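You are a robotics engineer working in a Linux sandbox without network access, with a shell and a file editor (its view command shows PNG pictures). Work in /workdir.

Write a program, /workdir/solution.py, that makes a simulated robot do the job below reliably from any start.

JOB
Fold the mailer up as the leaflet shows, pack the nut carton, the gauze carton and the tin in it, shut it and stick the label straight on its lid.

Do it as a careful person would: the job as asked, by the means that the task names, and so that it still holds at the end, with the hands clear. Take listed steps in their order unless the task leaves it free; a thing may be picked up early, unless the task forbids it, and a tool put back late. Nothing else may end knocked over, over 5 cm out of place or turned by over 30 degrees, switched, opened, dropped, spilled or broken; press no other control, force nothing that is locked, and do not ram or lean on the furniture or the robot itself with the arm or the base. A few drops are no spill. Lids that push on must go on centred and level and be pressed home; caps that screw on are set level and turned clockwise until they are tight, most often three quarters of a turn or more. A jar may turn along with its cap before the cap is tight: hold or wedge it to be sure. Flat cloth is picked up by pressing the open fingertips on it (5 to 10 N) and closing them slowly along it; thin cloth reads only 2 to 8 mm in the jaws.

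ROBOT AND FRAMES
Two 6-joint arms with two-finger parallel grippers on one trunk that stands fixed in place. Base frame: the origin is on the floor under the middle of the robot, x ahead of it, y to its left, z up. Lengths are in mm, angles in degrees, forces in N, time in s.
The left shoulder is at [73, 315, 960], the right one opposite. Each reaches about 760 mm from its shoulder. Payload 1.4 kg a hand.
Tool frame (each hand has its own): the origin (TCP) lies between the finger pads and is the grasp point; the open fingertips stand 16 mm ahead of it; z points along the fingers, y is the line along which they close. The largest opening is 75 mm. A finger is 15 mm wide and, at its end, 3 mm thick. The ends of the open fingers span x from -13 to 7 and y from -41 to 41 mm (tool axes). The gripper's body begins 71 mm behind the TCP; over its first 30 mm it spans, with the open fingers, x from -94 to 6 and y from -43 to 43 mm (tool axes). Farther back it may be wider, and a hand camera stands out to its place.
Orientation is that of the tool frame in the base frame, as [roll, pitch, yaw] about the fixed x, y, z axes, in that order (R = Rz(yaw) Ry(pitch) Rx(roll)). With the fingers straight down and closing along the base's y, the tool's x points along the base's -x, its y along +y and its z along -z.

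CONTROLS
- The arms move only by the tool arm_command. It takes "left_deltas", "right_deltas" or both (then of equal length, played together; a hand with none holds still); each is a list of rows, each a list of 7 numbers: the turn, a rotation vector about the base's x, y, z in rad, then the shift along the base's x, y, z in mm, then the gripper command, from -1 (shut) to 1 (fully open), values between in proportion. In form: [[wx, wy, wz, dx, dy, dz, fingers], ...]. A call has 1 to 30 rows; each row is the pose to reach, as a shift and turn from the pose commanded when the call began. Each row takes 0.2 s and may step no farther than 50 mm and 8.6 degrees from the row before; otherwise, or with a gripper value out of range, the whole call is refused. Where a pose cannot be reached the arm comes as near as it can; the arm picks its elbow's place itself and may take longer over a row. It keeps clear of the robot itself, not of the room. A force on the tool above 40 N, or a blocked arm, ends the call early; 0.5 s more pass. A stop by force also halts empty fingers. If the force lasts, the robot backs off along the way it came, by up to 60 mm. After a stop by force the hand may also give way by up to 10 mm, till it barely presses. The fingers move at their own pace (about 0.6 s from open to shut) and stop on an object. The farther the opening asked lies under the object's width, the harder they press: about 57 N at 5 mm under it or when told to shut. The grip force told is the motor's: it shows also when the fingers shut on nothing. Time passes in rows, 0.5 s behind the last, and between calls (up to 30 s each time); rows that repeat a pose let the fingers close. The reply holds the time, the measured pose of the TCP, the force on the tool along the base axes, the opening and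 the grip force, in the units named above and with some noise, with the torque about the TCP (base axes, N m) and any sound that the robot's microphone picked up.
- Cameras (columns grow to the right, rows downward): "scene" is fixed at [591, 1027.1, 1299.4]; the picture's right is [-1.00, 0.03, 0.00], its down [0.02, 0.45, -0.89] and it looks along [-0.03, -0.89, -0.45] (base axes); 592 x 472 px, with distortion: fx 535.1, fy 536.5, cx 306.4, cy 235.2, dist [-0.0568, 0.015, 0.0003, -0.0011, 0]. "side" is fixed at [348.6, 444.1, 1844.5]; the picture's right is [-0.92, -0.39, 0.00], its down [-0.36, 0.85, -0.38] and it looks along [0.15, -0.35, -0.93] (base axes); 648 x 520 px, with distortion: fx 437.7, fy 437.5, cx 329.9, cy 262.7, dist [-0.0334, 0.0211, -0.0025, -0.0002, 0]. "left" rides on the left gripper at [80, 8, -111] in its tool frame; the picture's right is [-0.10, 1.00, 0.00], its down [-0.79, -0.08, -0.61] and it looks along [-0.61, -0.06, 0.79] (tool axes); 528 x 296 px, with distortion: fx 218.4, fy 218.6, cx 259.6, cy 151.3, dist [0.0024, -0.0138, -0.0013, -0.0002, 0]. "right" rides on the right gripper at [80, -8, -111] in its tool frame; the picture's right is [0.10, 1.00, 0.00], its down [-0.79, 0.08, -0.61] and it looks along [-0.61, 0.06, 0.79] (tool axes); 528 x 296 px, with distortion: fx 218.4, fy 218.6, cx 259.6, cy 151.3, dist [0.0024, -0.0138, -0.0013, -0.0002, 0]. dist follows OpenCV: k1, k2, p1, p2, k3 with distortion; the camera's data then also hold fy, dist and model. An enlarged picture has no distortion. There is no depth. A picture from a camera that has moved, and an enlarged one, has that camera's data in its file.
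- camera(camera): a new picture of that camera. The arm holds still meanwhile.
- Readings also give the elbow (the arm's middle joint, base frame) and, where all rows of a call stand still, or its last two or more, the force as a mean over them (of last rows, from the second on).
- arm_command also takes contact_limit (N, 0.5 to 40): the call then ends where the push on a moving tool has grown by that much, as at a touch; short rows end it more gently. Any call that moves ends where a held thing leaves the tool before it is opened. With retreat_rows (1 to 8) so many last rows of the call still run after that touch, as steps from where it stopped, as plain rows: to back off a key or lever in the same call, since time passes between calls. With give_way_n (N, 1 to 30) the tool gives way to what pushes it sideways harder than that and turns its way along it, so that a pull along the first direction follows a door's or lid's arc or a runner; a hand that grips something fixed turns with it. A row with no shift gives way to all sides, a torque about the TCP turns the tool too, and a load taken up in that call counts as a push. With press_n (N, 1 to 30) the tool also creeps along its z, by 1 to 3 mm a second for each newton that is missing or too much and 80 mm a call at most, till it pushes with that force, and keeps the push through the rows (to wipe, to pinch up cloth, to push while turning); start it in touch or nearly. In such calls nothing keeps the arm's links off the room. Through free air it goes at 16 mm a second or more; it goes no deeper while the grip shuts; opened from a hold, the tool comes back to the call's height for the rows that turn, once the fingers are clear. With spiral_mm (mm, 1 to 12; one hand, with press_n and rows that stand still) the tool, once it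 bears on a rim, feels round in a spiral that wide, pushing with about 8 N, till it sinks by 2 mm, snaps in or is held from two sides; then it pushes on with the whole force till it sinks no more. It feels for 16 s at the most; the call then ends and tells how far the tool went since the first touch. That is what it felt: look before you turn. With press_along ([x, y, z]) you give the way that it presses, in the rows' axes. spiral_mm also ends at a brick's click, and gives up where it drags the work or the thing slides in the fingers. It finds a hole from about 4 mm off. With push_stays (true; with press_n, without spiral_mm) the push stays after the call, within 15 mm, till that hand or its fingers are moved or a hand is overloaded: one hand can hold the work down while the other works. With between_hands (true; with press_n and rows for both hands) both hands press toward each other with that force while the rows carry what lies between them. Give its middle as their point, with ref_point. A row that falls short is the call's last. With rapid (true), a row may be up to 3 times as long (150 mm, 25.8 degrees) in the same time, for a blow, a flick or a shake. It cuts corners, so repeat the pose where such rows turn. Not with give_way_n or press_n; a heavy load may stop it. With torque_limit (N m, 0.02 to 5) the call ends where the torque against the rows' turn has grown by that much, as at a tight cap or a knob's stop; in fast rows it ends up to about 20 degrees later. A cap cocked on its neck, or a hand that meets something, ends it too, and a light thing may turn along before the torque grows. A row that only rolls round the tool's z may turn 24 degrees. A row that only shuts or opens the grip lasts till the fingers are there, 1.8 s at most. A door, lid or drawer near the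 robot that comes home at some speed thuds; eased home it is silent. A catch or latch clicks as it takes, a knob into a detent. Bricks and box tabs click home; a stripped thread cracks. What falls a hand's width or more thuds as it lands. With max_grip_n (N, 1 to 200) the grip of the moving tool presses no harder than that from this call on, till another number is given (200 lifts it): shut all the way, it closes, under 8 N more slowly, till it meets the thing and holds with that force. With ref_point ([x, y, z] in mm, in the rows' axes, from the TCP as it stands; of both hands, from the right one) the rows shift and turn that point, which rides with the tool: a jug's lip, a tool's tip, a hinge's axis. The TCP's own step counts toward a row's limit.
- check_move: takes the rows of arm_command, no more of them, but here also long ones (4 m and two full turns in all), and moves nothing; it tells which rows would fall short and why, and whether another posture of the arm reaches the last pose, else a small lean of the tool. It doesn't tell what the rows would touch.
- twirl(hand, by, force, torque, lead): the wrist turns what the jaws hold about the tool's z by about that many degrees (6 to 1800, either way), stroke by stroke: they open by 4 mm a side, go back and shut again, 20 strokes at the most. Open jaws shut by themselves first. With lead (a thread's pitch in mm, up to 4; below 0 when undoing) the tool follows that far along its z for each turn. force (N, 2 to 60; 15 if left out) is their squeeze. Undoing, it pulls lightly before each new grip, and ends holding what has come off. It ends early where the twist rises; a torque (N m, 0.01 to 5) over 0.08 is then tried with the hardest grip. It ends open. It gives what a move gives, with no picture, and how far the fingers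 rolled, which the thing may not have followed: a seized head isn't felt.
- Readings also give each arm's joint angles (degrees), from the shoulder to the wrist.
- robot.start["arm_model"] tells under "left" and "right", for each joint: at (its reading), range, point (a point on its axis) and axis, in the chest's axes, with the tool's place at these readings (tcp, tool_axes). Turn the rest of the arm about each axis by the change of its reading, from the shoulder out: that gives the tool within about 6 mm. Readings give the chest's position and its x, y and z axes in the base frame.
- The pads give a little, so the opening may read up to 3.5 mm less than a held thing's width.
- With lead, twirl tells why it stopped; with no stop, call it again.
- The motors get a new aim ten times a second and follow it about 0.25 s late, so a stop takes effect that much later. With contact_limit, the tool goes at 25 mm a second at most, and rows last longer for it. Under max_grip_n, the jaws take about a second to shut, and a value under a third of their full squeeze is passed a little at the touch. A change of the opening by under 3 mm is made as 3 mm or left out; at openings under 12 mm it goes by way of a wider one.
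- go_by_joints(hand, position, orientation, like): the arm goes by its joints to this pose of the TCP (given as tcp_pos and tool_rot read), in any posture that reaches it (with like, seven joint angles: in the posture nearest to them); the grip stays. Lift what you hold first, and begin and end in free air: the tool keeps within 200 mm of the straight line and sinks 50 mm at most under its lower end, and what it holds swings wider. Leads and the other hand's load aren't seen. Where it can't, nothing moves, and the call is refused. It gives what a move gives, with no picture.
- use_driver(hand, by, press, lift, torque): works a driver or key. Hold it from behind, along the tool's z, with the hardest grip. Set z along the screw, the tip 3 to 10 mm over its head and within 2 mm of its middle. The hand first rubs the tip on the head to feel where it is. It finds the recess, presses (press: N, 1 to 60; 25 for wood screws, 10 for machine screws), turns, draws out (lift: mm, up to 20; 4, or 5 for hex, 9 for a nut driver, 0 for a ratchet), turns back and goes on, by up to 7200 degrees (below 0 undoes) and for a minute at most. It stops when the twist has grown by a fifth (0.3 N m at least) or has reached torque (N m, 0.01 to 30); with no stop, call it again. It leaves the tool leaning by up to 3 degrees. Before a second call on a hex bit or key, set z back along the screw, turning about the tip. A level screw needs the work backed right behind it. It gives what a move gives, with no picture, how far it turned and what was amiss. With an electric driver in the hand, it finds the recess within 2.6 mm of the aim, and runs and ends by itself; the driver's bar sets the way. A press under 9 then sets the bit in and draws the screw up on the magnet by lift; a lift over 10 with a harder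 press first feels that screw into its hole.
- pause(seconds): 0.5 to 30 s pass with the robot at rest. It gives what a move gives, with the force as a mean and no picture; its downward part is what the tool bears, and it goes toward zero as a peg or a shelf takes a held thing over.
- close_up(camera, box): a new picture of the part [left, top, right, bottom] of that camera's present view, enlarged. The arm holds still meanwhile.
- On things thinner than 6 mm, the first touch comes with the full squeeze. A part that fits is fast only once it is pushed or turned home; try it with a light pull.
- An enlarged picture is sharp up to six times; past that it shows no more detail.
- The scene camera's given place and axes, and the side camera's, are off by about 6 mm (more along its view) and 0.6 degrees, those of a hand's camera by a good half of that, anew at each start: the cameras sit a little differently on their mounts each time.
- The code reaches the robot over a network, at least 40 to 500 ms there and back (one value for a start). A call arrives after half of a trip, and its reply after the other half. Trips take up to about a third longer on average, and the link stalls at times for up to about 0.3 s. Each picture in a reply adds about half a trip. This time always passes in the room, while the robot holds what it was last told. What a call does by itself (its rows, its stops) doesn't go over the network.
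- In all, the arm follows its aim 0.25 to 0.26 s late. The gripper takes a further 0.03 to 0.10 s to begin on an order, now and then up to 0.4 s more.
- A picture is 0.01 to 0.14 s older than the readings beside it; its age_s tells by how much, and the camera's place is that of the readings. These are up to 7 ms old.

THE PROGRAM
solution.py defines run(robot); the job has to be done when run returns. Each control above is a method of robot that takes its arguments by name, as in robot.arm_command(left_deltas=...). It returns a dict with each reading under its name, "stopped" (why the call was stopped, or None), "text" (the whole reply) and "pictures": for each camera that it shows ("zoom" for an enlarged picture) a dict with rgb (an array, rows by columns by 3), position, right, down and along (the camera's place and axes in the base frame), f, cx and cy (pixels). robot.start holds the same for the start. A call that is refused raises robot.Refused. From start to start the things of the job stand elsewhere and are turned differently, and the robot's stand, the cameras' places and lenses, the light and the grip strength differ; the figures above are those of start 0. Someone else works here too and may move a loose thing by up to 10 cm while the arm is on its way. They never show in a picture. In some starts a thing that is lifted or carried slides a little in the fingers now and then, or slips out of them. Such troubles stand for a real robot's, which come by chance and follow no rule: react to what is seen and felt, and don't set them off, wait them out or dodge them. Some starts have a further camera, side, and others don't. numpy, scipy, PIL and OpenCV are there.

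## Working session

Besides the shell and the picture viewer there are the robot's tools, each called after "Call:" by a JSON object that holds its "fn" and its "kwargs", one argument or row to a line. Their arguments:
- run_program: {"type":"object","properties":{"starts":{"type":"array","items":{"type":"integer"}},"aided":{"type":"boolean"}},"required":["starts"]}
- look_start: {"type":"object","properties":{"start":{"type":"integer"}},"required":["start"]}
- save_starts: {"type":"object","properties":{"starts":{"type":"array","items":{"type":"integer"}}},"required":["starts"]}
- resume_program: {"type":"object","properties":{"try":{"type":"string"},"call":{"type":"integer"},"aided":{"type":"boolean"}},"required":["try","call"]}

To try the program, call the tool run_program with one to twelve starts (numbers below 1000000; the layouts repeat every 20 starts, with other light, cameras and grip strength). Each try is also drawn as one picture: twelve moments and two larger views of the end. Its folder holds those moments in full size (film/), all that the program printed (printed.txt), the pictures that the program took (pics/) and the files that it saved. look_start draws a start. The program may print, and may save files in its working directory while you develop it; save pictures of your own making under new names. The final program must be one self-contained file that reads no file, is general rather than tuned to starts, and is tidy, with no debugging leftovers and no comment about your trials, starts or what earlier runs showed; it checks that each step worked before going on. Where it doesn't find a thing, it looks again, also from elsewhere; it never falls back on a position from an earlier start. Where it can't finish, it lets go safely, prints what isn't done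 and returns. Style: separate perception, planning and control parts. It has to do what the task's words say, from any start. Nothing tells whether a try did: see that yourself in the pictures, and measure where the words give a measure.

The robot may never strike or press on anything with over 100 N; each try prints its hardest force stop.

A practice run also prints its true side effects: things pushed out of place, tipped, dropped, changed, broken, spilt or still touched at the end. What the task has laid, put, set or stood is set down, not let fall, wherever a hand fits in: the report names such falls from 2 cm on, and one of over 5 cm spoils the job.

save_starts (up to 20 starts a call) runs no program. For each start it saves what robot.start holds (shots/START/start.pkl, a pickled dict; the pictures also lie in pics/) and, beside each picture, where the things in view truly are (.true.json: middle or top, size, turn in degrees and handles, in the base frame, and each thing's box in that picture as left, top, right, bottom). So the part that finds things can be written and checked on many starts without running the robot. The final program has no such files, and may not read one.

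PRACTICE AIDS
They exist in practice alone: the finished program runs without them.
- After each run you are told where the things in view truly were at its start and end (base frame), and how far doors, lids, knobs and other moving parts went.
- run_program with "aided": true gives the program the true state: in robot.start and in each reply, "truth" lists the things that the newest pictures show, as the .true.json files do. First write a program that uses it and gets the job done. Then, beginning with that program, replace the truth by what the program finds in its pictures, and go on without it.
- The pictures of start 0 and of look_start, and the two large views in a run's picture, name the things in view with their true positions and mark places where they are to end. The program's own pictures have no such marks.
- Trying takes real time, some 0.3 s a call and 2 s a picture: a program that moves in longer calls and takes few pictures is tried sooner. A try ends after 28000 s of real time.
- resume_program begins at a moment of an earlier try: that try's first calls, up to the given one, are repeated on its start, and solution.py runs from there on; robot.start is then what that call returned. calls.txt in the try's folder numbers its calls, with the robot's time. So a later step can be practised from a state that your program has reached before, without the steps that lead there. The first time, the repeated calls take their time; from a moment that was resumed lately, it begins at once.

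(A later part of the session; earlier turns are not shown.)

```bash
cd /workdir && cat src/plan.py | tail -n +331
```

```text
def hovering(hand, middle, ahead, aside, height, lean, slant, twist, gap):
    """The hand hovers near a point on the table; ahead and aside are seen from its shoulder."""
    out = unit((middle - BASE[hand]) * (1, 1, 0))
    across = np.cross(UP, out)
    turns = fan(aim(lean * out + slant * across - UP, rot(UP, twist) @ -out), (-12, 0, 12), (-12, 0, 12))
    return turns, lambda R: [Goal(frame(R, middle + ahead * out + aside * across + height * UP), gap)]


def dragging(hand, places, table_edge):
    """The shut fingertips bear on the flat blank, to the hand's side of its middle, and go with it through places."""
    spots = np.vstack([p[off_outline(name, p) < -18] for name, p in PANEL_POINTS.items()])
    tracks = np.array([apply(place, spots) for place in places])
    middle = tracks.mean((0, 1))
    wanted = (min(middle[0], 420), middle[1] + 100 * SIDE[hand], middle[2])
    track = tracks[:, np.argmin(np.linalg.norm(tracks - wanted, axis=2).mean(0) +
                                1000 * (tracks[..., 0].min(0) < table_edge + 35))] + CARD / 2 * UP
    ways = np.diff(track, axis=0)
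    ways /= np.linalg.norm(ways, axis=1)[:, None] + 2

    def path(R):
        part = foremost(R, -UP)
        goals = [Goal(placed(R, track[0] + up * UP, part), 0) for up in (35, 6, -1)]
        goals += [Goal(placed(R, p, part), 0, DRAG_PRESS * (0.5 * way - UP)) for p, way in zip(track, [0 * UP, *ways])]
        return goals + [Goal(placed(R, track[-1] + 35 * UP, part), 0)]
    ahead = unit((track.mean(0) - BASE[hand]) * (1, 1, 0))
    return fan(aim(0.3 * ahead - UP, -ahead), (-10, 0, 10), range(-24, 25, 8), weights=(2, 2, 0)), path


def edge_track(world, creases, panel, edge, inward, angles):
    """For each angle of these creases: the folds, where a point of the panel's edge is, and the way into the panel."""
    for angle in angles:
        folds = dict.fromkeys(creases, angle)
        F = world.panels(**folds)[panel]
        yield folds, apply(F, (*edge, 0)), F[:3, :3] @ unit((*inward, 0))


def rear_pad(R, ahead, gap, depth):
    """A point on the pad that faces ahead, this far from the finger's end."""
    return vec(foremost(R, -UP, gap)[0], np.sign(-R[:, 1] @ ahead) * gap / 2, TIP[2] - depth)


def prying(world, creases, panel, edge, inward, force, angle):
    """One finger's pad lies flush on the cut edge of a flat panel, carries it up by friction and sets it down again."""
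    angles = angle * vec(0, .2, .5, .75, 1)
    arc = list(edge_track(world, creases, panel, edge, inward, angles))
    _, start, ahead = arc[0]

    def path(R):
        pad = rear_pad(R, ahead, PRY_GAP, 0.5)
        goals = [Goal(placed(R, start - back * ahead + up * UP, pad), PRY_GAP) for back, up in ((12, 45), (9, 10), (7, 0))]
        goals += [Goal(placed(rot(np.cross(UP, ahead), 0.6 * a) @ R, p, pad), PRY_GAP, force * way - 4 * UP * (a == 0), folds)
                  for a, (folds, p, way) in zip(angles, arc)]
        return goals
    return fan(facing(0.1 * ahead - UP, ahead), swings=range(-32, 33, 8), weights=(0, 3, 0)), path


def taking(world, creases, panel, edge, inward, force, angle, states):
    """One finger reaches under a slightly raised edge and lifts it until the panel lies between the open fingers, which
    then shut and carry it through these states."""
    now = world.folds[creases[-1]]
    shares = np.linspace(0, 1, 7)
    arc = list(edge_track(world, creases, panel, edge, inward, now + shares * (angle - now)))
    start, ahead = arc[0][1], unit(arc[0][2] * (1, 1, 0))
    face = np.cross(arc[-1][2], np.cross(UP, ahead))
    under = np.clip(start[2] - TABLE, 3, GRIP_DEPTH)

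    def path(R):
        pad = rear_pad(R, ahead, PRY_GAP, under)
        goals = [Goal(placed(R, start - back * ahead + up * UP, pad), PRY_GAP) for back, up in ((20, 50), (12, 10), (9, 0))]
        end = facing(R[:, 2] - (R[:, 2] @ face) * face, np.sign(R[:, 1] @ face) * face)
        for s, (folds, p, way) in zip(shares, arc):
            pad[2] = TIP[2] - under - (GRIP_DEPTH - under) * max(0, 2 * s - 1)
            push = force * min(1, 2 - 2 * s) * unit(way + ahead)
            goals.append(Goal(placed(blend(frame(R), frame(end), s)[:3, :3], p, pad), PRY_GAP, push, folds))
        grip = placed(end, p + CARD / 2 * face, pad * (1, 0, 1))
        return goals + [Goal(pose, 0, folds=state, touch=(panel,), alone=state is not folds)
                        for pose, state in zip(carrying(world, grip, panel, [folds] + states), [folds] + states)]
    return fan(facing(0.33 * ahead - UP, ahead), (-4, 0, 4), range(-32, 33, 8), weights=(9, 3, 0)), path


def carrying(world, pose, panel, states):
    """The poses of a tool that grips a panel while the mailer goes through these states, from the first on."""
    frames = [world.panels(**folds)[panel] for folds in states]
    return [F @ inverse(frames[0]) @ pose for F in frames]


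def behind(F, panel, edge, inward, depth, R, finger=0):
    """The tool pose in which the shut fingers (or the one on this side), reaching this far past an edge, just touch the
    panel's outer face; None if they stand too steeply to it."""
    slant = np.arcsin(max(0, -F[:3, 2] @ R[:, 2]))
    for share in (1, .75, .5) if slant < np.radians(48) else ():
        pose = placed(R, apply(F, (*(edge + share * depth * np.cos(slant) * unit(inward)), 0)), foremost(R, F[:3, 2]))
        local = apply(inverse(F) @ pose, FINGER_POINTS[FINGER_POINTS[:, 1] * finger >= 0])
        pose[:3, 3] -= local[off_outline(panel, local) <= 0, 2].max(initial=0) * F[:3, 2]
        if above_table(pose) is pose:
            return pose


def above_table(pose):
    short = TABLE + 2.5 - apply(pose, foremost(pose[:3, :3], -UP))[2]
    return frame(p=short * UP) @ pose if short > 0 else pose


def leaving(goal, F, inward, depth, room):
    """Two goals that take the fingers off a panel's outer face and out from behind it."""
    away = unit(-F[:3, 2] - 2 * max(F[2, 2], 0) * F[:3, :2] @ unit(inward))
    near = above_table(frame(p=room * away) @ goal.pose)
    return [Goal(pose, 0, folds=goal.folds) for pose in (near, frame(p=8 * away - (depth + 25) * near[:3, 2]) @ near)]


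SWEEPS = {'front': ('front', (-25, -123.9), (0, 1), 15, (0, .5, -1), range(-24, 37, 12), (1, .3, .1)),
          'back': ('tuck', (-71.9, 255), (1, 0), 32, (1, .3, -.4), range(-36, 37, 12), (.3, .3, .03))}
WALL_BENDING = 120.0


def sweeping(world, wall, angle, squeeze):
    """The shut fingers push the front wall from outside, or the back wall by the tuck flap's side, round its crease and
    ease it back. At the peak they push harder by the squeeze."""
    G, now = world.ground[:3, :3], world.folds[wall]
    panel, edge, inward, depth, pointing, leans, weights = SWEEPS[wall]
    lever = (edge + depth * unit(inward) - PANELS[wall][1]) @ PANELS[wall][2]
    arc = [(a, min(1, (a - now) / 35) * WALL_BENDING / lever + squeeze * (a == angle))
           for a in np.linspace(now, angle, int((angle - now) / 15) + 2)]
    arc += [(a, 0) for a in np.linspace(angle, max(now, 0.6 * angle), 4)[1:]]
    arc = [(a, force, world.panels(tilt=0, **{wall: a})[panel]) for a, force in arc]

    def stage(i, R):
        a, force, F = arc[i]
        goal = Goal(behind(F, panel, edge, inward, depth, R), 0, force * F[:3, 2], {'tilt': 0, wall: a}, (panel,))
        if goal.pose is None or -F[:3, 2] @ R[:, 2] > 0.65:
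            return []
        if i == len(arc) - 1:
            return [goal] + leaving(goal, F, inward, depth, 10 + lever / 8)
        return [goal] if i else leaving(goal, F, inward, depth, 10)[::-1] + [goal]
    turns = fan(facing(G @ pointing, G[:, 1]), leans, range(-36, 37, 12), range(-84, 85, 14), weights)
    return turns, [partial(stage, i) for i in range(len(arc))]


GRIPS = {'front': ('front', 38, -94, 37), 'back': ('lid', 58, 210, 52), 'tuck': ('tuck', -5, 255, 42)}


def grasping(world, hand, wall, states):
    """The fingers take a wall from above (the back wall by the lid), on the hand's own side, and carry it through
    these states."""
    panel, x, y, lean = GRIPS[wall]
    F, k = world.panels()[panel], -SIDE[hand]

    def path(R, inward):
        pose, touch = placed(R, apply(F, (k * (x - inward), y, CARD / 2))), tuple(carried_by(panel))
        goals = [Goal(pose @ frame(p=-back * UP), 36, touch=touch) for back in (60, 0)]
        poses = carrying(world, pose, panel, [{}] + states)[1:]
        return goals + [Goal(P, 0, folds=folds, touch=touch, alone=True) for P, folds in zip(poses, states)]
    along = F[:3, :2] @ (-k * np.tan(np.radians(lean)), -np.sign(y))
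    turns = fan(facing(along, F[:3, 2]), swings=range(-15, 16, 5), weights=(0, 5, 0))
    return [(cost + inward / 12, R, inward) for cost, R in turns for inward in (0, 12, 24, 36)], path


def turning(world, name, angle):
    """The shut fingertips take an ear or a wing round its upright crease and ease it back."""
    k, m, G, now = ACROSS[name[-1]], -1 if name.startswith('front') else 1, world.ground[:3, :3], world.folds[name]
    x, y, most = (129, 186, 1.5) if name.startswith('wing') else (121, 90, 1.0)

    def stage(a, force, end, R):
        F = world.panels(**{name: a})[name]
        pose = behind(F, name, (x * k, y * m), (0, -m), 0, R)
        if pose is None or -apply(inverse(F) @ pose, foremost(R, F[:3, 2]))[2] > 8:
            return []
        goal = Goal(pose, 0, force * F[:3, 2], {name: a}, (name,))
        return ([goal] + leaving(goal, F, (0, -m), 30, 14))[::end] if end else [goal]
    stages = [partial(stage, a, min(most, (a - now) / 25), -1 if a == now else 0)
              for a in np.linspace(now, angle, int((angle - now) / 15) + 2)]
    stages += [partial(stage, a, 0, int(a == 90)) for a in (130, 110, 90)]
    return fan(facing(G @ (-.4 * k, .2 + .2 * m, -1), G[:, 1]), range(-27, 28, 9), range(-27, 28, 9), range(-84, 85, 12), (.3, .3, .05)), stages


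def rolling(world, tag):
    """While the mailer is rolled away from it, one finger gets under a side flap. It raises the flap as the mailer
    comes down, and rolls the inner wall over and down; then both fingers pinch the double wall."""
    k, G = ACROSS[tag], world.ground
    panel, edge, inward = 'inner' + tag, (k * 233, -10), (-k, 0)
    creases = [name + tag for name in ('outer', 'top', 'inner')]
    now = min(world.folds[creases[0]], 85)
    lift = max(0, 35 - now) * 145 / (233 + resting_edge(world.folds, 'RL'[k > 0]))
    totals = np.r_[np.linspace(now, 90, int((90 - now) / 13) + 2), np.linspace(105, 250, 11)]
    begun = [now, *(np.clip(world.folds[name], 0, 70) for name in creases[1:])]

    def stage(total, R):
        folds = {name: np.clip(total - 90 * i, begun[i], 90) for i, name in enumerate(creases)}
        folds['roll'] = -k * lift * max(0, 1 - (total - now) / 38)
        F, across = world.panels(**folds)[panel], k * G[:3, 0] @ R[:, 1]
        pose = behind(F, panel, edge, inward, 25, R, -np.sign(across))
        if pose is None or (total > 200 and abs(across) < 0.99) or (total < 40 and -F[:3, 2] @ R[:, 2] > 0.62):
            return []
        gap = np.clip(99 - k * apply(inverse(G) @ pose, TIP)[0], 0, 75) if total > 100 else 0
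        force = np.interp(total, (0, 13, 26, 45, 90, 120, 150), (0, 2, 2.2, 1, 1, 3.5, 2)) * (total > now)
        goal = Goal(pose @ frame(p=(0, np.sign(across) * gap / 2, 0)), gap, force * F[:3, 2], folds,
                    (*creases, 'front_ear' + tag, 'back_ear' + tag))
        if total == totals[-1]:
            middle = frame(p=G[:3, :3] @ ((k * 84.8, 0, 24) - apply(inverse(G) @ pose, TIP) * (1, 0, 1))) @ pose
            return [goal] + [Goal(middle @ frame(p=-back * UP), 34, folds=dict.fromkeys(creases, 90), touch=goal.touch)
                             for back in (0, 100)]
        return [goal] if total > now else leaving(goal, F, inward, 25, 20)[::-1] + [goal]
    turns = fan(facing(G[:3, :3] @ (0, .45, -1), G[:3, 0]), range(-54, 55, 9), range(-24, 25, 6), (0,), (.2, .5, 0))
    return turns, [partial(stage, total) for total in totals]


def holding(world, hand, spots, force, states):
    """The shut fingertips press a flat panel on the table, at one of these spots (cost, x, y), while the mailer goes
    through these states."""
    inward, rocked = world.ground[:3, 0] * SIDE[hand], world.panels()['base']
    turns = fan(facing(0.3 * inward - UP, world.ground[:3, 1]), range(-45, 46, 15), range(-36, 37, 12), (-45, 0, 45, 90),
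                (.5, .5, .01))

    def path(R, spot):
        p, part = apply(world.ground, (*spot, CARD)), foremost(R, -UP)
        above = p + max(0, apply(rocked, (*spot, 0))[2] - TABLE) * UP
        goals = [Goal(placed(R, above - 30 * R[:, 2], part), 0), Goal(placed(R, above + 6 * UP, part), 0),
                 Goal(placed(R, p - UP, part), 0, folds=states[0])]
        return goals + [Goal(placed(R, p, part), 0, -force * UP, folds) for folds in states]
    return [(cost + more + max(0, R[:, 0] @ inward), R, spot) for cost, R in turns for more, *spot in spots], path


BERTHS = {'gauze carton': ((23, 24), (27, 29), -11), 'tin': ((25, -22), (29, -17), 5), 'nut carton': ((-28, 3), (-32, 3), -6)}


def packing(world, name, pose):
    """The fingers take an item, which stands in this pose, by its sides, set it down in the mailer and slide it into
    its berth. BERTHS has these two spots, and how far ahead of its middle the item is held."""
    width, floor, (*spots, ahead) = ITEMS[name][0], world.ground @ frame(p=CARD * UP), BERTHS[name]

    def path(lean, more, turn):
        take = pose @ frame(rot(UP, turn)) @ reaching_in(lean + more, 0, ahead)
        put, end = (floor @ reaching_in(lean, x, y + ahead) for x, y in spots)
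        goals = [(take, up, width + 22) for up in (45, 20, 0)] + [(take, 50, width)]
        goals += [(put, up, width) for up in (90, 24, 1)] + [(end, 0, width + 6)]
        return [Goal(frame(p=up * UP) @ P, gap, snug=6) for P, up, gap in goals]
    lean = np.interp(np.mean(spots, 0)[1] + ahead, (-18, -3, 5, 17), (26, 34, 38, 40))
    turns = range(0, 360, 30) if name == 'tin' else (0, 180)
    return [(abs(off) / 4 + abs(more) / 3, lean + off, more, turn)
            for off, more, turn in product((-2, 0, 2), (-12, -6, 0, 7, 14), turns)], path


def reaching_in(lean, x, y):
    """The pose, over a floor, of fingers that close along its x and lean towards its front."""
    R = aim(rot((1, 0, 0), lean) @ -UP, (0, -1, 0))
    return placed(R, vec(x, y, 3.5), foremost(R, -UP))


def pressing(world, hand, x, y, z, gap, force, lean, states=({},)):
    """The fingertips, lined up across the mailer and leaning to the hand's side, bear on a spot from above."""
    G = world.ground
    p = apply(G, (x, y, z))

    def path(R):
        part = foremost(R, -UP, gap)
        goals = [Goal(placed(R, p + up * UP, part), gap) for up in (30, 5)]
        return goals + [Goal(placed(R, p, part), gap, -force * UP, folds) for folds in states]
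    down = G[:3, :3] @ (SIDE[hand] * np.tan(np.radians(lean)), 0, -1)
    return fan(facing(down, G[:3, 0]), range(-10, 11, 5), range(-30, 31, 10), weights=(9, 1, 0)), path


def closing(world, hand, spot, angles, force):
    """The shut fingertips stay on one spot of the lid and push it through these angles."""
    G = world.ground[:3, :3]

    def stage(i, R):
        folds = dict(lid=angles[i])
        F = world.panels(**folds)['lid']
        pose = placed(R, apply(F, (*spot, 0)), foremost(R, F[:3, 2]))
        local = apply(inverse(F) @ pose, FINGER_POINTS)
        sunk = local[off_outline('lid', local) <= 0, 2].max(initial=0)
        if sunk > (8 if angles[i] < 40 else 1):
            return []
        goal = Goal(frame(p=-sunk * F[:3, 2]) @ pose, 0, force * F[:3, 2] * (angles[i] > angles[max(0, i - 1)]), folds, ('lid', 'tuck'))
        off = [Goal(frame(p=-14 * F[:3, 2]) @ goal.pose @ frame(p=-back * UP), 0, folds=folds) for back in (0, 30)]
        return off[::-1] * (i == 0) + [goal] + off * (i == len(angles) - 1)
    turns = fan(facing(G @ (0.4 * SIDE[hand], 0.2, -1), G[:, 0]), range(-32, 33, 8), range(-24, 25, 8), range(-75, 76, 15), (.3, .1, .05))
    return turns, [partial(stage, i) for i in range(len(angles))]


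def flap_folds(y, z):
    """The folds of lid and tuck flap that bring the flap's edge to this place over the upright mailer."""
    lid, flap = 103.8, 63.4
    chord = vec(54.1 - y, z - 72.6)
    tuck = np.arccos(np.clip((chord @ chord - lid ** 2 - flap ** 2) / (2 * lid * flap), -1, 1))
    lean = np.arctan2(*chord) - np.arctan2(flap * np.sin(tuck), lid + flap * np.cos(tuck))
    return dict(back=90, lid=np.degrees(lean), tuck=np.degrees(tuck))


def tucking(world, hand):
    """The backs of the shut fingers push the tuck flap's edge towards the lid's hinge, so that the lid rises, until it
    is over the inside; there they dip behind the front wall, like a shoehorn."""
    G = world.ground
    _, y0, z0 = apply(inverse(G) @ world.panels()['tuck'], (0, 292.4, CARD / 2))
    track = [(y0, z0)] * 3 + list(np.linspace((y0, z0), (-48, 100), 5)[1:]) + [(-33, 99), (-33, 81)]
    offs = [(-20, 50), (-12, 0)] + [(0, 0)] * (len(track) - 2)

    def path(R):
        goals = [Goal(placed(R, apply(G, (20 * SIDE[hand], y + dy, z + dz)), FINGER_BACK), 0,
                      min(2.0, (y - y0) / 5) * G[:3, 1], flap_folds(y, z), ('tuck',), snug=3)
                 for (y, z), (dy, dz) in zip(track, offs)]
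        goals[-1].pose = about(apply(goals[-1].pose, TIP), G[:3, 0], 6) @ goals[-1].pose
        return goals
    leant = aim(G[:3, :3] @ rot((1, 0, 0), 35) @ -UP, -G[:3, 1])
    return fan(leant, range(-20, 21, 10), (-4, 0, 4), weights=(1, 20, 0))[::2], path


LABEL_SPOT, LABEL_HOLD = vec(15, 2, 72), 31.0


def pinching(label, R, y, z):
    """The pose of fingers, turned by R against the label's frame, whose tips are at this place on its middle line."""
    return label @ placed(R, vec(0, y, z))


def pinch_turns(slopes):
    """Orientations (cost, slope, R) for fingers that take a level label by its faces, before they slope down to it."""
    return [(abs(swing - 20) / 15 + abs(slope - slopes[0]) / 4, slope, rot(UP, swing) @ facing((0, 1, 0), side * UP))
            for swing, slope, side in product(range(0, 41, 5), slopes, (1, -1))]


def peeling(label):
    """The fingers pinch the label's overhanging end and lift it off the feeder."""
    def path(slope, R):
        R = rot((-1, 0, 0), slope) @ R
        return [Goal(pinching(label, R, y, z), gap) for y, z, gap in ((-70, 0, 22), (-LABEL_HOLD, 0, 22), (-LABEL_HOLD - 2, 90, 0))]
    return pinch_turns((30, 26, 34)), path


def laying(world, held):
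    """The fingers, turned by `held` against the label as it lay, set its far end on the lid and lower the rest."""
    target = world.ground @ frame(p=LABEL_SPOT)
    level = rot((1, 0, 0), np.degrees(np.arctan2(-held[2, 2], held[1, 2]))) @ held

    def path(slope):
        R = rot((-1, 0, 0), slope) @ level
        return [Goal(pinching(target, R, y, z), 0, snug=4) for y, z in ((-37, 90), (-21, 55), (-26, 40), (-31, 25), (-35, 10))]
    return [(abs(slope - 32) / 4, slope) for slope in range(28, 47, 2)], path
```

```bash
cd /workdir && python3 - <<'E'
exec(open('/tmp/sub.py').read())
sub('src/job.py',"flat_frame(392, np.clip(self.home[1], 15, 70), -88)","flat_frame(392, 17, -88)")
E
grep -n "392" src/job.py; cat /tmp/sub.py; ./mk.sh < /tmp/full.py; for n in 20 22; do (./fk.sh $n | tail -4 > /tmp/o$n.txt) & done; wait; for n in 28 31; do (./fk.sh $n | tail -4 > /tmp/o$n.txt) & done; wait; tail /tmp/o20.txt /tmp/o22.txt /tmp/o28.txt /tmp/o31.txt | cut -c1-200
```

```text
458:        self.shift('left', flat_frame(392, np.clip(self.home[1], 15, 70), -88))
def sub(f,a,b):
    f='/workdir/src/'+f+'.py';s=open(f).read();assert s.count(a)==1,(f,a[:40],s.count(a));open(f,'w').write(s.replace(a,b))
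def put(f,name,text):
    """replace the def/class `name` (top level or method) by text; append if absent"""
    import re
    f='/workdir/src/'+f+'.py';s=open(f).read();m=re.search(r'^( *)(def|class) '+name+r'\b',s,re.M);text=text.strip('\n')
    if not m: s=s.rstrip('\n')+('\n\n' if text.startswith(' ') else '\n\n\n')+text+'\n'
    else:
        e=re.compile(r'\n+(?= {0,%d}\S)'%len(m.group(1))).search(s,m.end());end=e.start() if e else len(s.rstrip('\n'))
        s=s[:m.start()]+text+s[end:] if text else s[:m.start()].rstrip('\n')+s[end:]
    open(f,'w').write(s)
==> /tmp/o20.txt <==
== shut_lid 22s cpu 19s
== stick_label 25s cpu 21s
   things [('gau', [-415.0, 118.0, 18.0], -33), ('tin', [-372.0, 184.0, 18.0], -33), ('nut', [-456.0, 54.0, 18.0], -33), ('lab', [364.0, 106.0, 75.0], -16)]
calls 439 pics 159 sim 1359 cpu 26

==> /tmp/o22.txt <==
     gap 36 {}
EXC Failed('no clear pose for the left hand') shut_lid:2129 until:1999 crease_flap:1916 plan:1825 _why:2269 choose:926
EXC Failed('no clear pose for the left hand') shut_lid:2129 until:1999 crease_flap:1916 plan:1825 _why:2269 choose:926
calls 342 pics 127 sim 1036 cpu 18

==> /tmp/o28.txt <==
== shut_lid 18s cpu 18s
== stick_label 20s cpu 20s
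   things [('gau', [-441.0, 99.0, 18.0], -53), ('tin', [-502.0, 52.0, 18.0], -53), ('nut', [-381.0, 145.0, 18.0], -53), ('lab', [276.0, 116.0, 75.0], -33)]
calls 427 pics 153 sim 1319 cpu 21

==> /tmp/o31.txt <==
     gap 64 {'back_earL': (12, 2), 'topL': (12, -2), 'innerL': (12, 1), 'wingL': (11, -13)}
EXC Failed('no clear pose for the left hand') pack_items:2115 pack:1896 plan:1825 _why:2269 choose:926
EXC Failed('no clear pose for the left hand') pack_items:2115 pack:1896 plan:1825 _why:2269 choose:926
calls 274 pics 98 sim 843 cpu 26Traceback (most recent call last):
  File "<stdin>", line 2, in <module>
  File "<string>", line 2, in sub
FileNotFoundError: [Errno 2] No such file or directory: '/workdir/src/src/job.py.py'
```

```bash
cd /workdir && python3 - <<'E'
exec(open('/tmp/sub.py').read())
sub('job',"flat_frame(392, np.clip(self.home[1], 15, 70), -88)","flat_frame(392, 17, -88)")
E
./mk.sh < /tmp/full.py; for n in 31 22; do (./fk.sh $n | tail -2 > /tmp/o$n.txt) & done; wait;  tail /tmp/o22.txt /tmp/o31.txt | cut -c1-200
```

```text
==> /tmp/o22.txt <==
   things [('gau', [-413.0, -8.0, 18.0], 6), ('tin', [-404.0, -86.0, 18.0], 6), ('nut', [-421.0, 67.0, 18.0], 6), ('lab', [288.0, 47.0, 75.0], 5)]
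calls 426 pics 153 sim 1318 cpu 20

==> /tmp/o31.txt <==
EXC Failed('no clear pose for the left hand') pack_items:2115 pack:1896 plan:1825 _why:2269 choose:926
calls 274 pics 98 sim 843 cpu 27
```

```bash
cd /workdir && python3 - <<'E'
import pickle,numpy as np
T=pickle.load(open('truths.pkl','rb'))
for s in range(20):
    t=T[s];print(s,*[f"{n[:3]} {t[n]['centre'][0]:.0f},{t[n]['centre'][1]:.0f},{t[n]['yaw']:.0f}" for n in ('mailer','nut carton','gauze carton','tin','label') if n in t],sep=' | ')
E
./fk.sh 31 | tail -12 | cut -c1-220
```

```text
0 | mai 549,41,35 | nut 437,471,-121 | gau 502,432,-121 | tin 569,392,-121 | lab 517,-347,-104
1 | mai 404,-60,-97 | nut 609,330,74 | gau 537,351,74 | tin 462,372,74 | lab 484,-322,-72
2 | mai 486,130,-148 | nut 454,446,98 | gau 380,435,98 | tin 302,424,98 | lab 459,-263,-83
3 | mai 461,-60,45 | nut 427,252,-97 | gau 501,243,-97 | tin 578,233,-97 | lab 356,-349,-82
4 | mai 437,9,-127 | nut 513,344,-118 | gau 579,309,-118 | tin 648,272,-118 | lab 474,-348,-73
5 | mai 475,38,-50 | nut 509,353,71 | gau 438,377,71 | tin 364,402,71 | lab 441,-374,-102
6 | mai 453,-60,-71 | nut 453,257,80 | gau 379,271,80 | tin 302,285,80 | lab 483,-370,-104
7 | mai 482,84,-152 | nut 422,364,-89 | gau 497,365,-89 | tin 575,366,-89 | lab 470,-345,-87
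8 | mai 471,37,-31 | nut 529,402,39 | gau 481,460,39 | tin 432,520,39 | lab 523,-256,-121
9 | mai 467,-21,-86 | nut 589,273,78 | gau 516,288,78 | tin 440,304,78 | lab 480,-454,-62
10 | mai 449,13,-106 | nut 471,382,101 | gau 398,367,101 | tin 321,352,101 | lab 483,-355,-129
11 | mai 411,-93,-149 | nut 540,217,43 | gau 489,272,43 | tin 436,329,43 | lab 358,-480,-117
12 | mai 471,-101,-122 | nut 611,220,42 | gau 561,276,42 | tin 509,334,42 | lab 538,-447,-94
13 | mai 458,24,-61 | nut 506,436,112 | gau 436,408,112 | tin 364,379,112 | lab 426,-348,-91
14 | mai 462,-72,-140 | nut 370,340,-70 | gau 441,366,-70 | tin 514,394,-70 | lab 443,-372,-105
15 | mai 458,84,-129 | nut 396,379,-70 | gau 467,404,-70 | tin 540,431,-70 | lab 460,-288,-68
16 | mai 486,11,-138 | nut 409,307,-18 | gau 432,378,-18 | tin 456,452,-18 | lab 506,-354,-57
17 | mai 423,-54,-66 | nut 573,408,-170 | gau 586,334,-170 | tin 599,257,-170 | lab 451,-392,-128
18 | mai 438,23,-60 | nut 482,367,-87 | gau 557,371,-87 | tin 635,375,-87 | lab 432,-306,-127
19 | mai 398,65,-92 | nut 451,369,88 | gau 376,371,88 | tin 298,374,88 | lab 437,-221,-116
== centre_blank 0s cpu 1s
== raise_long_walls 1s cpu 2s
== build_left_side 12s cpu 12s
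== build_right_side 21s cpu 20s
== pack_items 23s cpu 22s
  why left z [-0.3  0.4 -0.9] x [ 0.6 -0.7 -0.5] [joint,self,room,arms] [ 48.  17. -11.  17.] at [3 0 2 0] of 8 q [ 15.8  40.9  86.3  37.4 113.7  55.6]
     gap 64 {'back_earL': (12, -1), 'outerL': (12, -1), 'topL': (12, -7), 'innerL': (12, -3), 'wingL': (11, -11)}
  why left z [-0.3  0.3 -0.9] x [ 0.6 -0.7 -0.4] [joint,self,room,arms] [ 46.  17. -11.  17.] at [3 0 1 0] of 8 q [ 15.1  41.7  84.5  39.4 111.9  55.3]
     gap 64 {'wingL': (11, -11)}
EXC Failed('no clear pose for the left hand') pack_items:2115 pack:1896 plan:1825 _why:2269 choose:926
EXC Failed('no clear pose for the left hand') pack_items:2115 pack:1896 plan:1825 _why:2269 choose:926
calls 274 pics 98 sim 843 cpu 25
```

Call:
{"fn": "run_program", "kwargs": {
  "starts": [20,21,22,23,26,28],
  "aided": true
}}

```text
start 20: the program ran to its end; ended at 515 s after 238 calls; force stops 0; side effects: none; picture: runs/076_start20/film.png
truly, at the start (base frame, mm): mailer middle [549.0, 41.0, 741.0], turned 35.0 degrees; nut carton middle [437.0, 471.0, 758.0], turned -121.0 degrees; mailer inside top [546.0, 45.0, 743.0], turned 35.0 degrees; gauze carton middle [502.0, 433.0, 758.0], turned -121.0 degrees; tin middle [568.0, 392.0, 758.0], turned -121.0 degrees; label middle [517.0, -347.0, 815.0], turned -104.0 degrees; label feeder middle [557.0, -357.0, 777.0], turned -104.0 degrees; order parts board middle [502.0, 433.0, 745.0], turned -121.0 degrees; mailer left inner wall middle [384.0, -75.0, 741.0], turned to 0.0 degrees (shut 90.0, open 0.0); mailer tuck flap middle [398.0, 255.0, 741.0], turned to -0.0 degrees (shut 90.0, open 0.0); mailer left wall top middle [416.0, -53.0, 741.0], turned to 0.0 degrees (shut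 90.0, open 0.0); mailer left front ear middle [510.0, -93.0, 741.0], turned to -0.0 degrees (shut 90.0, open 0.0)
truly, at the end (base frame, mm): mailer middle [495.0, -123.0, 764.0], turned -108.0 degrees; nut carton middle [437.0, 471.0, 758.0], turned -121.0 degrees; mailer inside top [499.0, -124.0, 764.0], turned -108.0 degrees; gauze carton middle [502.0, 433.0, 758.0], turned -121.0 degrees; tin middle [568.0, 392.0, 758.0], turned -121.0 degrees; label middle [517.0, -347.0, 815.0], turned -104.0 degrees; mailer right front ear middle [385.0, -201.0, 802.0], turned to 0.0 degrees (shut 90.0, open 0.0); mailer left front ear middle [453.0, 5.0, 802.0], turned to 0.3 degrees (shut 90.0, open 0.0); mailer right inner wall middle [431.0, -314.0, 764.0], turned to -0.0 degrees (shut 90.0, open 0.0); mailer right wall top middle [444.0, -278.0, 764.0], turned to 0.0 degrees (shut 90.0, open 0.0); mailer right outer wall middle [456.0, -241.0, 764.0], turned to 0.0 degrees (shut 90.0, open 0.0); mailer front wall middle [418.0, -98.0, 802.0], turned to 1.0 degrees (shut 90.0, open 0.0); label feeder middle [557.0, -357.0, 777.0], turned -104.0 degrees; mailer left wall top middle [546.0, 31.0, 764.0], turned to 0.0 degrees (shut 90.0, open 0.0); mailer left outer wall middle [534.0, -5.0, 764.0], turned to 0.0 degrees (shut 90.0, open 0.0); mailer right back ear middle [539.0, -253.0, 743.0], turned to -0.0 degrees (shut 90.0, open 0.0)
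truly, parts that move: mailer left inner wall turns from 90 (shut) to 0 (open) degrees: 0 at the start, 0 to 0 on the way, -0 at the end; mailer tuck flap turns from 90 (shut) to 0 (open) degrees: -0 at the start, -0 to -0 on the way, 0 at the end; mailer left wall top turns from 90 (shut) to 0 (open) degrees: 0 at the start, 0 to 0 on the way, 0 at the end; mailer left front ear turns from 90 (shut) to 0 (open) degrees: -0 at the start, -0.6 to 0.3 on the way, 0.3 at the end; mailer left back ear turns from 90 (shut) to 0 (open) degrees: 0 at the start, -0.2 to 0.1 on the way, -0 at the end; mailer left outer wall turns from 90 (shut) to 0 (open) degrees: -0 at the start, -0 to 3 on the way, 0 at the end; mailer left lid wing turns from 90 (shut) to 0 (open) degrees: 0 at the start, 0 to 0.1 on the way, 0.1 at the end; mailer lid turns from 90 (shut) to 0 (open) degrees: -0 at the start, -0 to 3.6 on the way, 3.6 at the end
EXC Failed('no room for both hands') raise_long_walls:2066 until:1999 take:1782 pair:1742

start 21: the program ran to its end; ended at 487 s after 174 calls; force stops 0; side effects: none; picture: runs/076_start21/film.png
truly, at the start (base frame, mm): mailer middle [404.0, -60.0, 741.0], turned -97.0 degrees; nut carton middle [609.0, 330.0, 758.0], turned 74.0 degrees; mailer inside top [408.0, -60.0, 743.0], turned -97.0 degrees; gauze carton middle [537.0, 351.0, 758.0], turned 74.0 degrees; tin middle [462.0, 372.0, 758.0], turned 74.0 degrees; label middle [484.0, -321.0, 815.0], turned -72.0 degrees; mailer right inner wall middle [379.0, -259.0, 741.0], turned to 0.0 degrees (shut 90.0, open 0.0); mailer right wall top middle [384.0, -221.0, 741.0], turned to 0.0 degrees (shut 90.0, open 0.0); label feeder middle [523.0, -309.0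, 777.0], turned -72.0 degrees; mailer right outer wall middle [388.0, -183.0, 741.0], turned to -0.0 degrees (shut 90.0, open 0.0); mailer right front ear middle [303.0, -157.0, 741.0], turned to -0.0 degrees (shut 90.0, open 0.0); mailer right back ear middle [478.0, -179.0, 741.0], turned to 0.0 degrees (shut 90.0, open 0.0); order parts board middle [537.0, 351.0, 745.0], turned 74.0 degrees; mailer right lid wing middle [567.0, -184.0, 741.0], turned to 0.0 degrees (shut 90.0, open 0.0); mailer front wall middle [315.0, -49.0, 741.0], turned to 0.0 degrees (shut 90.0, open 0.0)
truly, at the end (base frame, mm): mailer middle [426.0, -8.0, 765.0], turned -99.0 degrees; nut carton middle [609.0, 330.0, 758.0], turned 74.0 degrees; mailer inside top [431.0, -8.0, 765.0], turned -99.0 degrees; gauze carton middle [537.0, 351.0, 758.0], turned 74.0 degrees; tin middle [462.0, 372.0, 758.0], turned 74.0 degrees; label middle [484.0, -321.0, 815.0], turned -72.0 degrees; mailer left front ear middle [404.0, 106.0, 821.0], turned to -9.3 degrees (shut 90.0, open 0.0); mailer right front ear middle [370.0, -109.0, 821.0], turned to -9.3 degrees (shut 90.0, open 0.0); mailer front wall middle [391.0, -2.0, 821.0], turned to 85.8 degrees (shut 90.0, open 0.0); mailer right wall top middle [401.0, -169.0, 765.0], turned to -0.0 degrees (shut 90.0, open 0.0); mailer right inner wall middle [395.0, -206.0, 765.0], turned to -0.0 degrees (shut 90.0, open 0.0); mailer right outer wall middle [407.0, -130.0, 765.0], turned to 0.0 degrees (shut 90.0, open 0.0); mailer left wall top middle [452.0, 153.0, 765.0], turned to 0.0 degrees (shut 90.0, open 0.0); mailer left inner wall middle [458.0, 191.0, 765.0], turned to -0.0 degrees (shut 90.0, open 0.0); mailer left outer wall middle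 [446.0, 115.0, 765.0], turned to 0.0 degrees (shut 90.0, open 0.0); label feeder middle [523.0, -309.0, 777.0], turned -72.0 degrees
truly, parts that move: mailer right inner wall turns from 90 (shut) to 0 (open) degrees: 0 at the start, 0 to 0 on the way, -0 at the end; mailer right wall top turns from 90 (shut) to 0 (open) degrees: 0 at the start, 0 to 0 on the way, -0 at the end; mailer right outer wall turns from 90 (shut) to 0 (open) degrees: -0 at the start, -0 to 3.5 on the way, 0 at the end; mailer right front ear turns from 90 (shut) to 0 (open) degrees: -0 at the start, -21.7 to -0 on the way, -9.3 at the end; mailer right back ear turns from 90 (shut) to 0 (open) degrees: 0 at the start, 0 to 1.1 on the way, 1 at the end; mailer right lid wing turns from 90 (shut) to 0 (open) degrees: 0 at the start, 0 to 1.2 on the way, 1.2 at the end; mailer front wall turns from 90 (shut) to 0 (open) degrees: 0 at the start, 0 to 144.5 on the way, 85.8 at the end; mailer left front ear turns from 90 (shut) to 0 (open) degrees: -0 at the start, -21.7 to -0 on the way, -9.3 at the end
EXC Failed('no room for both hands') raise_long_walls:2069 until:1999 sweep:1815 pair:1742

start 22: the program ran to its end; ended at 349 s after 165 calls; force stops 0; side effects: parcel front is still touched; picture: runs/076_start22/film.png
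truly, at the start (base frame, mm): mailer middle [486.0, 130.0, 741.0], turned -148.0 degrees; nut carton middle [454.0, 446.0, 758.0], turned 98.0 degrees; mailer inside top [488.0, 127.0, 743.0], turned -148.0 degrees; gauze carton middle [380.0, 435.0, 758.0], turned 98.0 degrees; tin middle [303.0, 424.0, 758.0], turned 98.0 degrees; label middle [459.0, -263.0, 815.0], turned -83.0 degrees; mailer right inner wall middle [315.0, 24.0, 741.0], turned to 0.0 degrees (shut 90.0, open 0.0); mailer right wall top middle [347.0, 44.0, 741.0], turned to 0.0 degrees (shut 90.0, open 0.0); mailer right outer wall middle [381.0, 65.0, 741.0], turned to -0.0 degrees (shut 90.0, open 0.0); order parts board middle [380.0, 435.0, 745.0], turned 98.0 degrees; mailer right front ear middle [347.0, 148.0, 741.0], turned to -0.0 degrees (shut 90.0, open 0.0); mailer right back ear middle [440.0, -2.0, 741.0], turned to 0.0 degrees (shut 90.0, open 0.0); mailer front wall middle [439.0, 206.0, 741.0], turned to 0.0 degrees (shut 90.0, open 0.0); mailer right lid wing middle [491.0, -75.0, 741.0], turned to 0.0 degrees (shut 90.0, open 0.0); mailer left front ear middle [532.0, 262.0, 741.0], turned to -0.0 degrees (shut 90.0, open 0.0); mailer back wall middle [533.0, 54.0, 741.0], turned to -0.0 degrees (shut 90.0, open 0.0)
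truly, at the end (base frame, mm): mailer middle [436.0, 60.0, 795.0], turned -95.0 degrees; nut carton middle [454.0, 446.0, 758.0], turned 98.0 degrees; mailer inside top [439.0, 59.0, 793.0], turned -95.0 degrees; gauze carton middle [380.0, 435.0, 758.0], turned 98.0 degrees; tin middle [303.0, 424.0, 758.0], turned 98.0 degrees; label middle [459.0, -263.0, 815.0], turned -83.0 degrees; mailer back wall middle [504.0, 54.0, 749.0], turned to 46.2 degrees (shut 90.0, open 0.0); mailer front wall middle [384.0, 64.0, 868.0], turned to 5.3 degrees (shut 90.0, open 0.0); mailer left front ear middle [394.0, 172.0, 867.0], turned to -0.0 degrees (shut 90.0, open 0.0); mailer right back ear middle [493.0, -55.0, 749.0], turned to 0.1 degrees (shut 90.0, open 0.0); mailer right outer wall middle [425.0, -64.0, 795.0], turned to -0.6 degrees (shut 90.0, open 0.0); mailer lid middle [591.0, 47.0, 743.0], turned to 4.8 degrees (shut 90.0, open 0.0); mailer right lid wing middle [582.0, -56.0, 744.0], turned to 0.2 degrees (shut 90.0, open 0.0); mailer right wall top middle [422.0, -103.0, 795.0], turned to 0.0 degrees (shut 90.0, open 0.0); mailer left back ear middle [511.0, 162.0, 749.0], turned to -0.0 degrees (shut 90.0, open 0.0); mailer left outer wall middle [446.0, 183.0, 795.0], turned to -0.7 degrees (shut 90.0, open 0.0)
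truly, parts that move: mailer right inner wall turns from 90 (shut) to 0 (open) degrees: 0 at the start, 0 to 0 on the way, -0 at the end; mailer right wall top turns from 90 (shut) to 0 (open) degrees: 0 at the start, 0 to 0 on the way, 0 at the end; mailer right outer wall turns from 90 (shut) to 0 (open) degrees: -0 at the start, -0.7 to 2.9 on the way, -0.6 at the end; mailer right front ear turns from 90 (shut) to 0 (open) degrees: -0 at the start, -0 to -0 on the way, -0 at the end; mailer right back ear turns from 90 (shut) to 0 (open) degrees: 0 at the start, 0 to 0.1 on the way, 0.1 at the end; mailer front wall turns from 90 (shut) to 0 (open) degrees: 0 at the start, -0.4 to 8 on the way, 5.3 at the end; mailer right lid wing turns from 90 (shut) to 0 (open) degrees: 0 at the start, 0 to 0.2 on the way, 0.2 at the end; mailer left front ear turns from 90 (shut) to 0 (open) degrees: -0 at the start, -0.1 to -0 on the way, -0 at the end
EXC Failed('the right hand was stopped on its way') raise_long_walls:2066 until:1999 take:1792 park:1690 travel:1682

start 23: the program ran to its end; ended at 324 s after 162 calls; force stops 0; side effects: none; picture: runs/076_start23/film.png
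truly, at the start (base frame, mm): mailer middle [461.0, -60.0, 741.0], turned 45.0 degrees; nut carton middle [427.0, 252.0, 758.0], turned -97.0 degrees; mailer inside top [458.0, -57.0, 743.0], turned 45.0 degrees; gauze carton middle [501.0, 243.0, 758.0], turned -97.0 degrees; tin middle [578.0, 233.0, 758.0], turned -97.0 degrees; label middle [356.0, -349.0, 815.0], turned -82.0 degrees; mailer left back ear middle [321.0, -74.0, 741.0], turned to 0.0 degrees (shut 90.0, open 0.0); mailer left wall top middle [345.0, -175.0, 741.0], turned to 0.0 degrees (shut 90.0, open 0.0); mailer left outer wall middle [373.0, -147.0, 741.0], turned to -0.0 degrees (shut 90.0, open 0.0); mailer left inner wall middle [318.0, -201.0, 741.0], turned to 0.0 degrees (shut 90.0, open 0.0); mailer left lid wing middle [263.0, -7.0, 741.0], turned to 0.0 degrees (shut 90.0, open 0.0); mailer back wall middle [398.0, 4.0, 741.0], turned to -0.0 degrees (shut 90.0, open 0.0); mailer left front ear middle [446.0, -199.0, 741.0], turned to -0.0 degrees (shut 90.0, open 0.0); mailer lid middle [336.0, 66.0, 741.0], turned to -0.0 degrees (shut 90.0, open 0.0); label feeder middle [396.0, -344.0, 777.0], turned -82.0 degrees; mailer front wall middle [524.0, -123.0, 741.0], turned to 0.0 degrees (shut 90.0, open 0.0)
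truly, at the end (base frame, mm): mailer middle [392.0, -41.0, 742.0], turned -71.0 degrees; nut carton middle [427.0, 253.0, 758.0], turned -97.0 degrees; mailer inside top [395.0, -40.0, 743.0], turned -71.0 degrees; gauze carton middle [501.0, 243.0, 758.0], turned -97.0 degrees; tin middle [579.0, 234.0, 758.0], turned -97.0 degrees; label middle [356.0, -349.0, 815.0], turned -82.0 degrees; mailer left wall top middle [338.0, 113.0, 742.0], turned to 0.0 degrees (shut 90.0, open 0.0); mailer left inner wall middle [326.0, 149.0, 742.0], turned to 0.0 degrees (shut 90.0, open 0.0); label feeder middle [396.0, -344.0, 777.0], turned -82.0 degrees; mailer right front ear middle [344.0, -173.0, 742.0], turned to 0.0 degrees (shut 90.0, open 0.0); mailer left outer wall middle [351.0, 76.0, 742.0], turned to 0.0 degrees (shut 90.0, open 0.0); mailer right wall top middle [445.0, -195.0, 742.0], turned to 0.0 degrees (shut 90.0, open 0.0); mailer right outer wall middle [432.0, -158.0, 742.0], turned to -0.0 degrees (shut 90.0, open 0.0); mailer left back ear middle [439.0, 90.0, 742.0], turned to 0.0 degrees (shut 90.0, open 0.0); mailer right inner wall middle [457.0, -231.0, 742.0], turned to 0.1 degrees (shut 90.0, open 0.0); mailer left front ear middle [273.0, 33.0, 742.0], turned to 0.0 degrees (shut 90.0, open 0.0)
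truly, parts that move: mailer left back ear turns from 90 (shut) to 0 (open) degrees: 0 at the start, 0 to 0 on the way, 0 at the end; mailer left wall top turns from 90 (shut) to 0 (open) degrees: 0 at the start, 0 to 0 on the way, 0 at the end; mailer left outer wall turns from 90 (shut) to 0 (open) degrees: -0 at the start, -0 to -0 on the way, 0 at the end; mailer left inner wall turns from 90 (shut) to 0 (open) degrees: 0 at the start, 0 to 0 on the way, 0 at the end; mailer left lid wing turns from 90 (shut) to 0 (open) degrees: 0 at the start, 0 to 0 on the way, 0 at the end; mailer back wall turns from 90 (shut) to 0 (open) degrees: -0 at the start, -0 to -0 on the way, -0 at the end; mailer left front ear turns from 90 (shut) to 0 (open) degrees: -0 at the start, -0 to -0 on the way, 0 at the end; mailer lid turns from 90 (shut) to 0 (open) degrees: -0 at the start, -0 to -0 on the way, 0 at the end
EXC Failed('the flat mailer does not come into reach') centre_blank:2059 until:2003

start 26: the program ran to its end; ended at 382 s after 161 calls; force stops 0; side effects: none; picture: runs/076_start26/film.png
truly, at the start (base frame, mm): mailer middle [453.0, -60.0, 741.0], turned -71.0 degrees; nut carton middle [453.0, 258.0, 758.0], turned 80.0 degrees; mailer inside top [456.0, -59.0, 743.0], turned -71.0 degrees; gauze carton middle [379.0, 271.0, 758.0], turned 80.0 degrees; tin middle [302.0, 285.0, 758.0], turned 80.0 degrees; label middle [483.0, -370.0, 815.0], turned -104.0 degrees; mailer left inner wall middle [388.0, 130.0, 741.0], turned to 0.0 degrees (shut 90.0, open 0.0); mailer left wall top middle [400.0, 94.0, 741.0], turned to 0.0 degrees (shut 90.0, open 0.0); mailer left front ear middle [334.0, 15.0, 741.0], turned to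 -0.0 degrees (shut 90.0, open 0.0); mailer left outer wall middle [413.0, 57.0, 741.0], turned to -0.0 degrees (shut 90.0, open 0.0); order parts board middle [379.0, 271.0, 745.0], turned 80.0 degrees; mailer left back ear middle [501.0, 71.0, 741.0], turned to 0.0 degrees (shut 90.0, open 0.0); mailer front wall middle [368.0, -89.0, 741.0], turned to 0.0 degrees (shut 90.0, open 0.0); label feeder middle [523.0, -380.0, 777.0], turned -104.0 degrees; mailer left lid wing middle [587.0, 94.0, 741.0], turned to 0.0 degrees (shut 90.0, open 0.0); mailer back wall middle [538.0, -31.0, 741.0], turned to -0.0 degrees (shut 90.0, open 0.0)
truly, at the end (base frame, mm): mailer middle [474.0, -135.0, 760.0], turned -113.0 degrees; nut carton middle [453.0, 258.0, 758.0], turned 80.0 degrees; mailer inside top [478.0, -136.0, 760.0], turned -113.0 degrees; gauze carton middle [379.0, 271.0, 758.0], turned 80.0 degrees; tin middle [302.0, 285.0, 758.0], turned 80.0 degrees; label middle [483.0, -370.0, 815.0], turned -104.0 degrees; mailer right front ear middle [356.0, -203.0, 790.0], turned to -0.0 degrees (shut 90.0, open 0.0); mailer front wall middle [397.0, -102.0, 791.0], turned to 0.9 degrees (shut 90.0, open 0.0); mailer left front ear middle [440.0, -2.0, 790.0], turned to 0.0 degrees (shut 90.0, open 0.0); mailer right outer wall middle [427.0, -249.0, 760.0], turned to 0.0 degrees (shut 90.0, open 0.0); mailer right wall top middle [412.0, -285.0, 760.0], turned to 0.0 degrees (shut 90.0, open 0.0); mailer right inner wall middle [397.0, -320.0, 760.0], turned to -0.0 degrees (shut 90.0, open 0.0); mailer right back ear middle [511.0, -268.0, 743.0], turned to 0.4 degrees (shut 90.0, open 0.0); order parts board middle [379.0, 271.0, 745.0], turned 80.0 degrees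; label feeder middle [523.0, -380.0, 777.0], turned -104.0 degrees; mailer left inner wall middle [552.0, 51.0, 760.0], turned to -0.1 degrees (shut 90.0, open 0.0)
truly, parts that move: mailer left inner wall turns from 90 (shut) to 0 (open) degrees: 0 at the start, -0.1 to 0 on the way, -0.1 at the end; mailer left wall top turns from 90 (shut) to 0 (open) degrees: 0 at the start, -0.1 to 0 on the way, -0.1 at the end; mailer left front ear turns from 90 (shut) to 0 (open) degrees: -0 at the start, -0 to -0 on the way, 0 at the end; mailer left outer wall turns from 90 (shut) to 0 (open) degrees: -0 at the start, -0 to 2.9 on the way, 0 at the end; mailer left back ear turns from 90 (shut) to 0 (open) degrees: 0 at the start, -0.1 to 0.2 on the way, 0.2 at the end; mailer front wall turns from 90 (shut) to 0 (open) degrees: 0 at the start, 0 to 8.1 on the way, 0.9 at the end; mailer left lid wing turns from 90 (shut) to 0 (open) degrees: 0 at the start, 0 to 0 on the way, 0 at the end; mailer back wall turns from 90 (shut) to 0 (open) degrees: -0 at the start, -0 to 47.8 on the way, 21.3 at the end
EXC Failed('no room for both hands') raise_long_walls:2066 until:1999 take:1782 pair:1742

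start 28: the program ran to its end; ended at 1392 s after 610 calls; force stops 0; side effects: none; picture: runs/076_start28/film.png
truly, at the start (base frame, mm): mailer middle [471.0, 37.0, 741.0], turned -31.0 degrees; nut carton middle [529.0, 402.0, 758.0], turned 39.0 degrees; mailer inside top [473.0, 41.0, 743.0], turned -31.0 degrees; gauze carton middle [481.0, 460.0, 758.0], turned 39.0 degrees; tin middle [432.0, 520.0, 758.0], turned 39.0 degrees; label middle [523.0, -256.0, 815.0], turned -121.0 degrees; label feeder middle [558.0, -278.0, 777.0], turned -121.0 degrees; order parts board middle [481.0, 460.0, 745.0], turned 39.0 degrees; mailer right front ear middle [520.0, -94.0, 741.0], turned to -0.0 degrees (shut 90.0, open 0.0); mailer front wall middle [426.0, -40.0, 741.0], turned to 0.0 degrees (shut 90.0, open 0.0)
truly, at the end (base frame, mm): mailer middle [395.0, 7.0, 741.0], turned -87.0 degrees; nut carton middle [392.0, 39.0, 751.0], turned 2.0 degrees; mailer inside top [399.0, 7.0, 743.0], turned -87.0 degrees; gauze carton middle [426.0, -19.0, 751.0], turned 93.0 degrees; tin middle [376.0, -23.0, 751.0], turned -87.0 degrees; label middle [523.0, -256.0, 815.0], turned -121.0 degrees; mailer left lid wing middle [466.0, 114.0, 863.0], turned to 0.6 degrees (shut 90.0, open 0.0); mailer left inner wall middle [386.0, 208.0, 743.0], turned to 1.1 degrees (shut 90.0, open 0.0); mailer left wall top middle [388.0, 170.0, 742.0], turned to 1.0 degrees (shut 90.0, open 0.0); order parts board middle [481.0, 460.0, 745.0], turned 39.0 degrees; mailer left back ear middle [428.0, 93.0, 779.0], turned to 92.7 degrees (shut 90.0, open 0.0); mailer left outer wall middle [389.0, 131.0, 742.0], turned to 0.1 degrees (shut 90.0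, open 0.0); mailer left front ear middle [358.0, 96.0, 777.0], turned to 76.4 degrees (shut 90.0, open 0.0); mailer tuck flap middle [486.0, 12.0, 946.0], turned to -1.2 degrees (shut 90.0, open 0.0); mailer lid middle [471.0, 11.0, 863.0], turned to 0.8 degrees (shut 90.0, open 0.0); mailer right lid wing middle [475.0, -92.0, 863.0], turned to 1.4 degrees (shut 90.0, open 0.0)
truly, parts that move: mailer right front ear turns from 90 (shut) to 0 (open) degrees: -0 at the start, -25.4 to 158.3 on the way, 33.6 at the end; mailer front wall turns from 90 (shut) to 0 (open) degrees: 0 at the start, -0.1 to 145.8 on the way, 86.8 at the end; mailer left front ear turns from 90 (shut) to 0 (open) degrees: -0 at the start, -25.4 to 157.9 on the way, 76.4 at the end; mailer left wall top turns from 90 (shut) to 0 (open) degrees: -0 at the start, -0 to 1.8 on the way, 1 at the end; mailer left outer wall turns from 90 (shut) to 0 (open) degrees: -0 at the start, -2 to 4.9 on the way, 0.1 at the end; mailer left lid wing turns from 90 (shut) to 0 (open) degrees: 0 at the start, 0 to 10 on the way, 0.6 at the end; mailer left inner wall turns from 90 (shut) to 0 (open) degrees: -0 at the start, -0 to 1.5 on the way, 1.1 at the end; mailer left back ear turns from 90 (shut) to 0 (open) degrees: 0 at the start, -1.3 to 157.7 on the way, 92.7 at the end
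EXC Failed('no clear pose for the right hand') shut_lid:2128 plan:1825 _why:2269 choose:926
```

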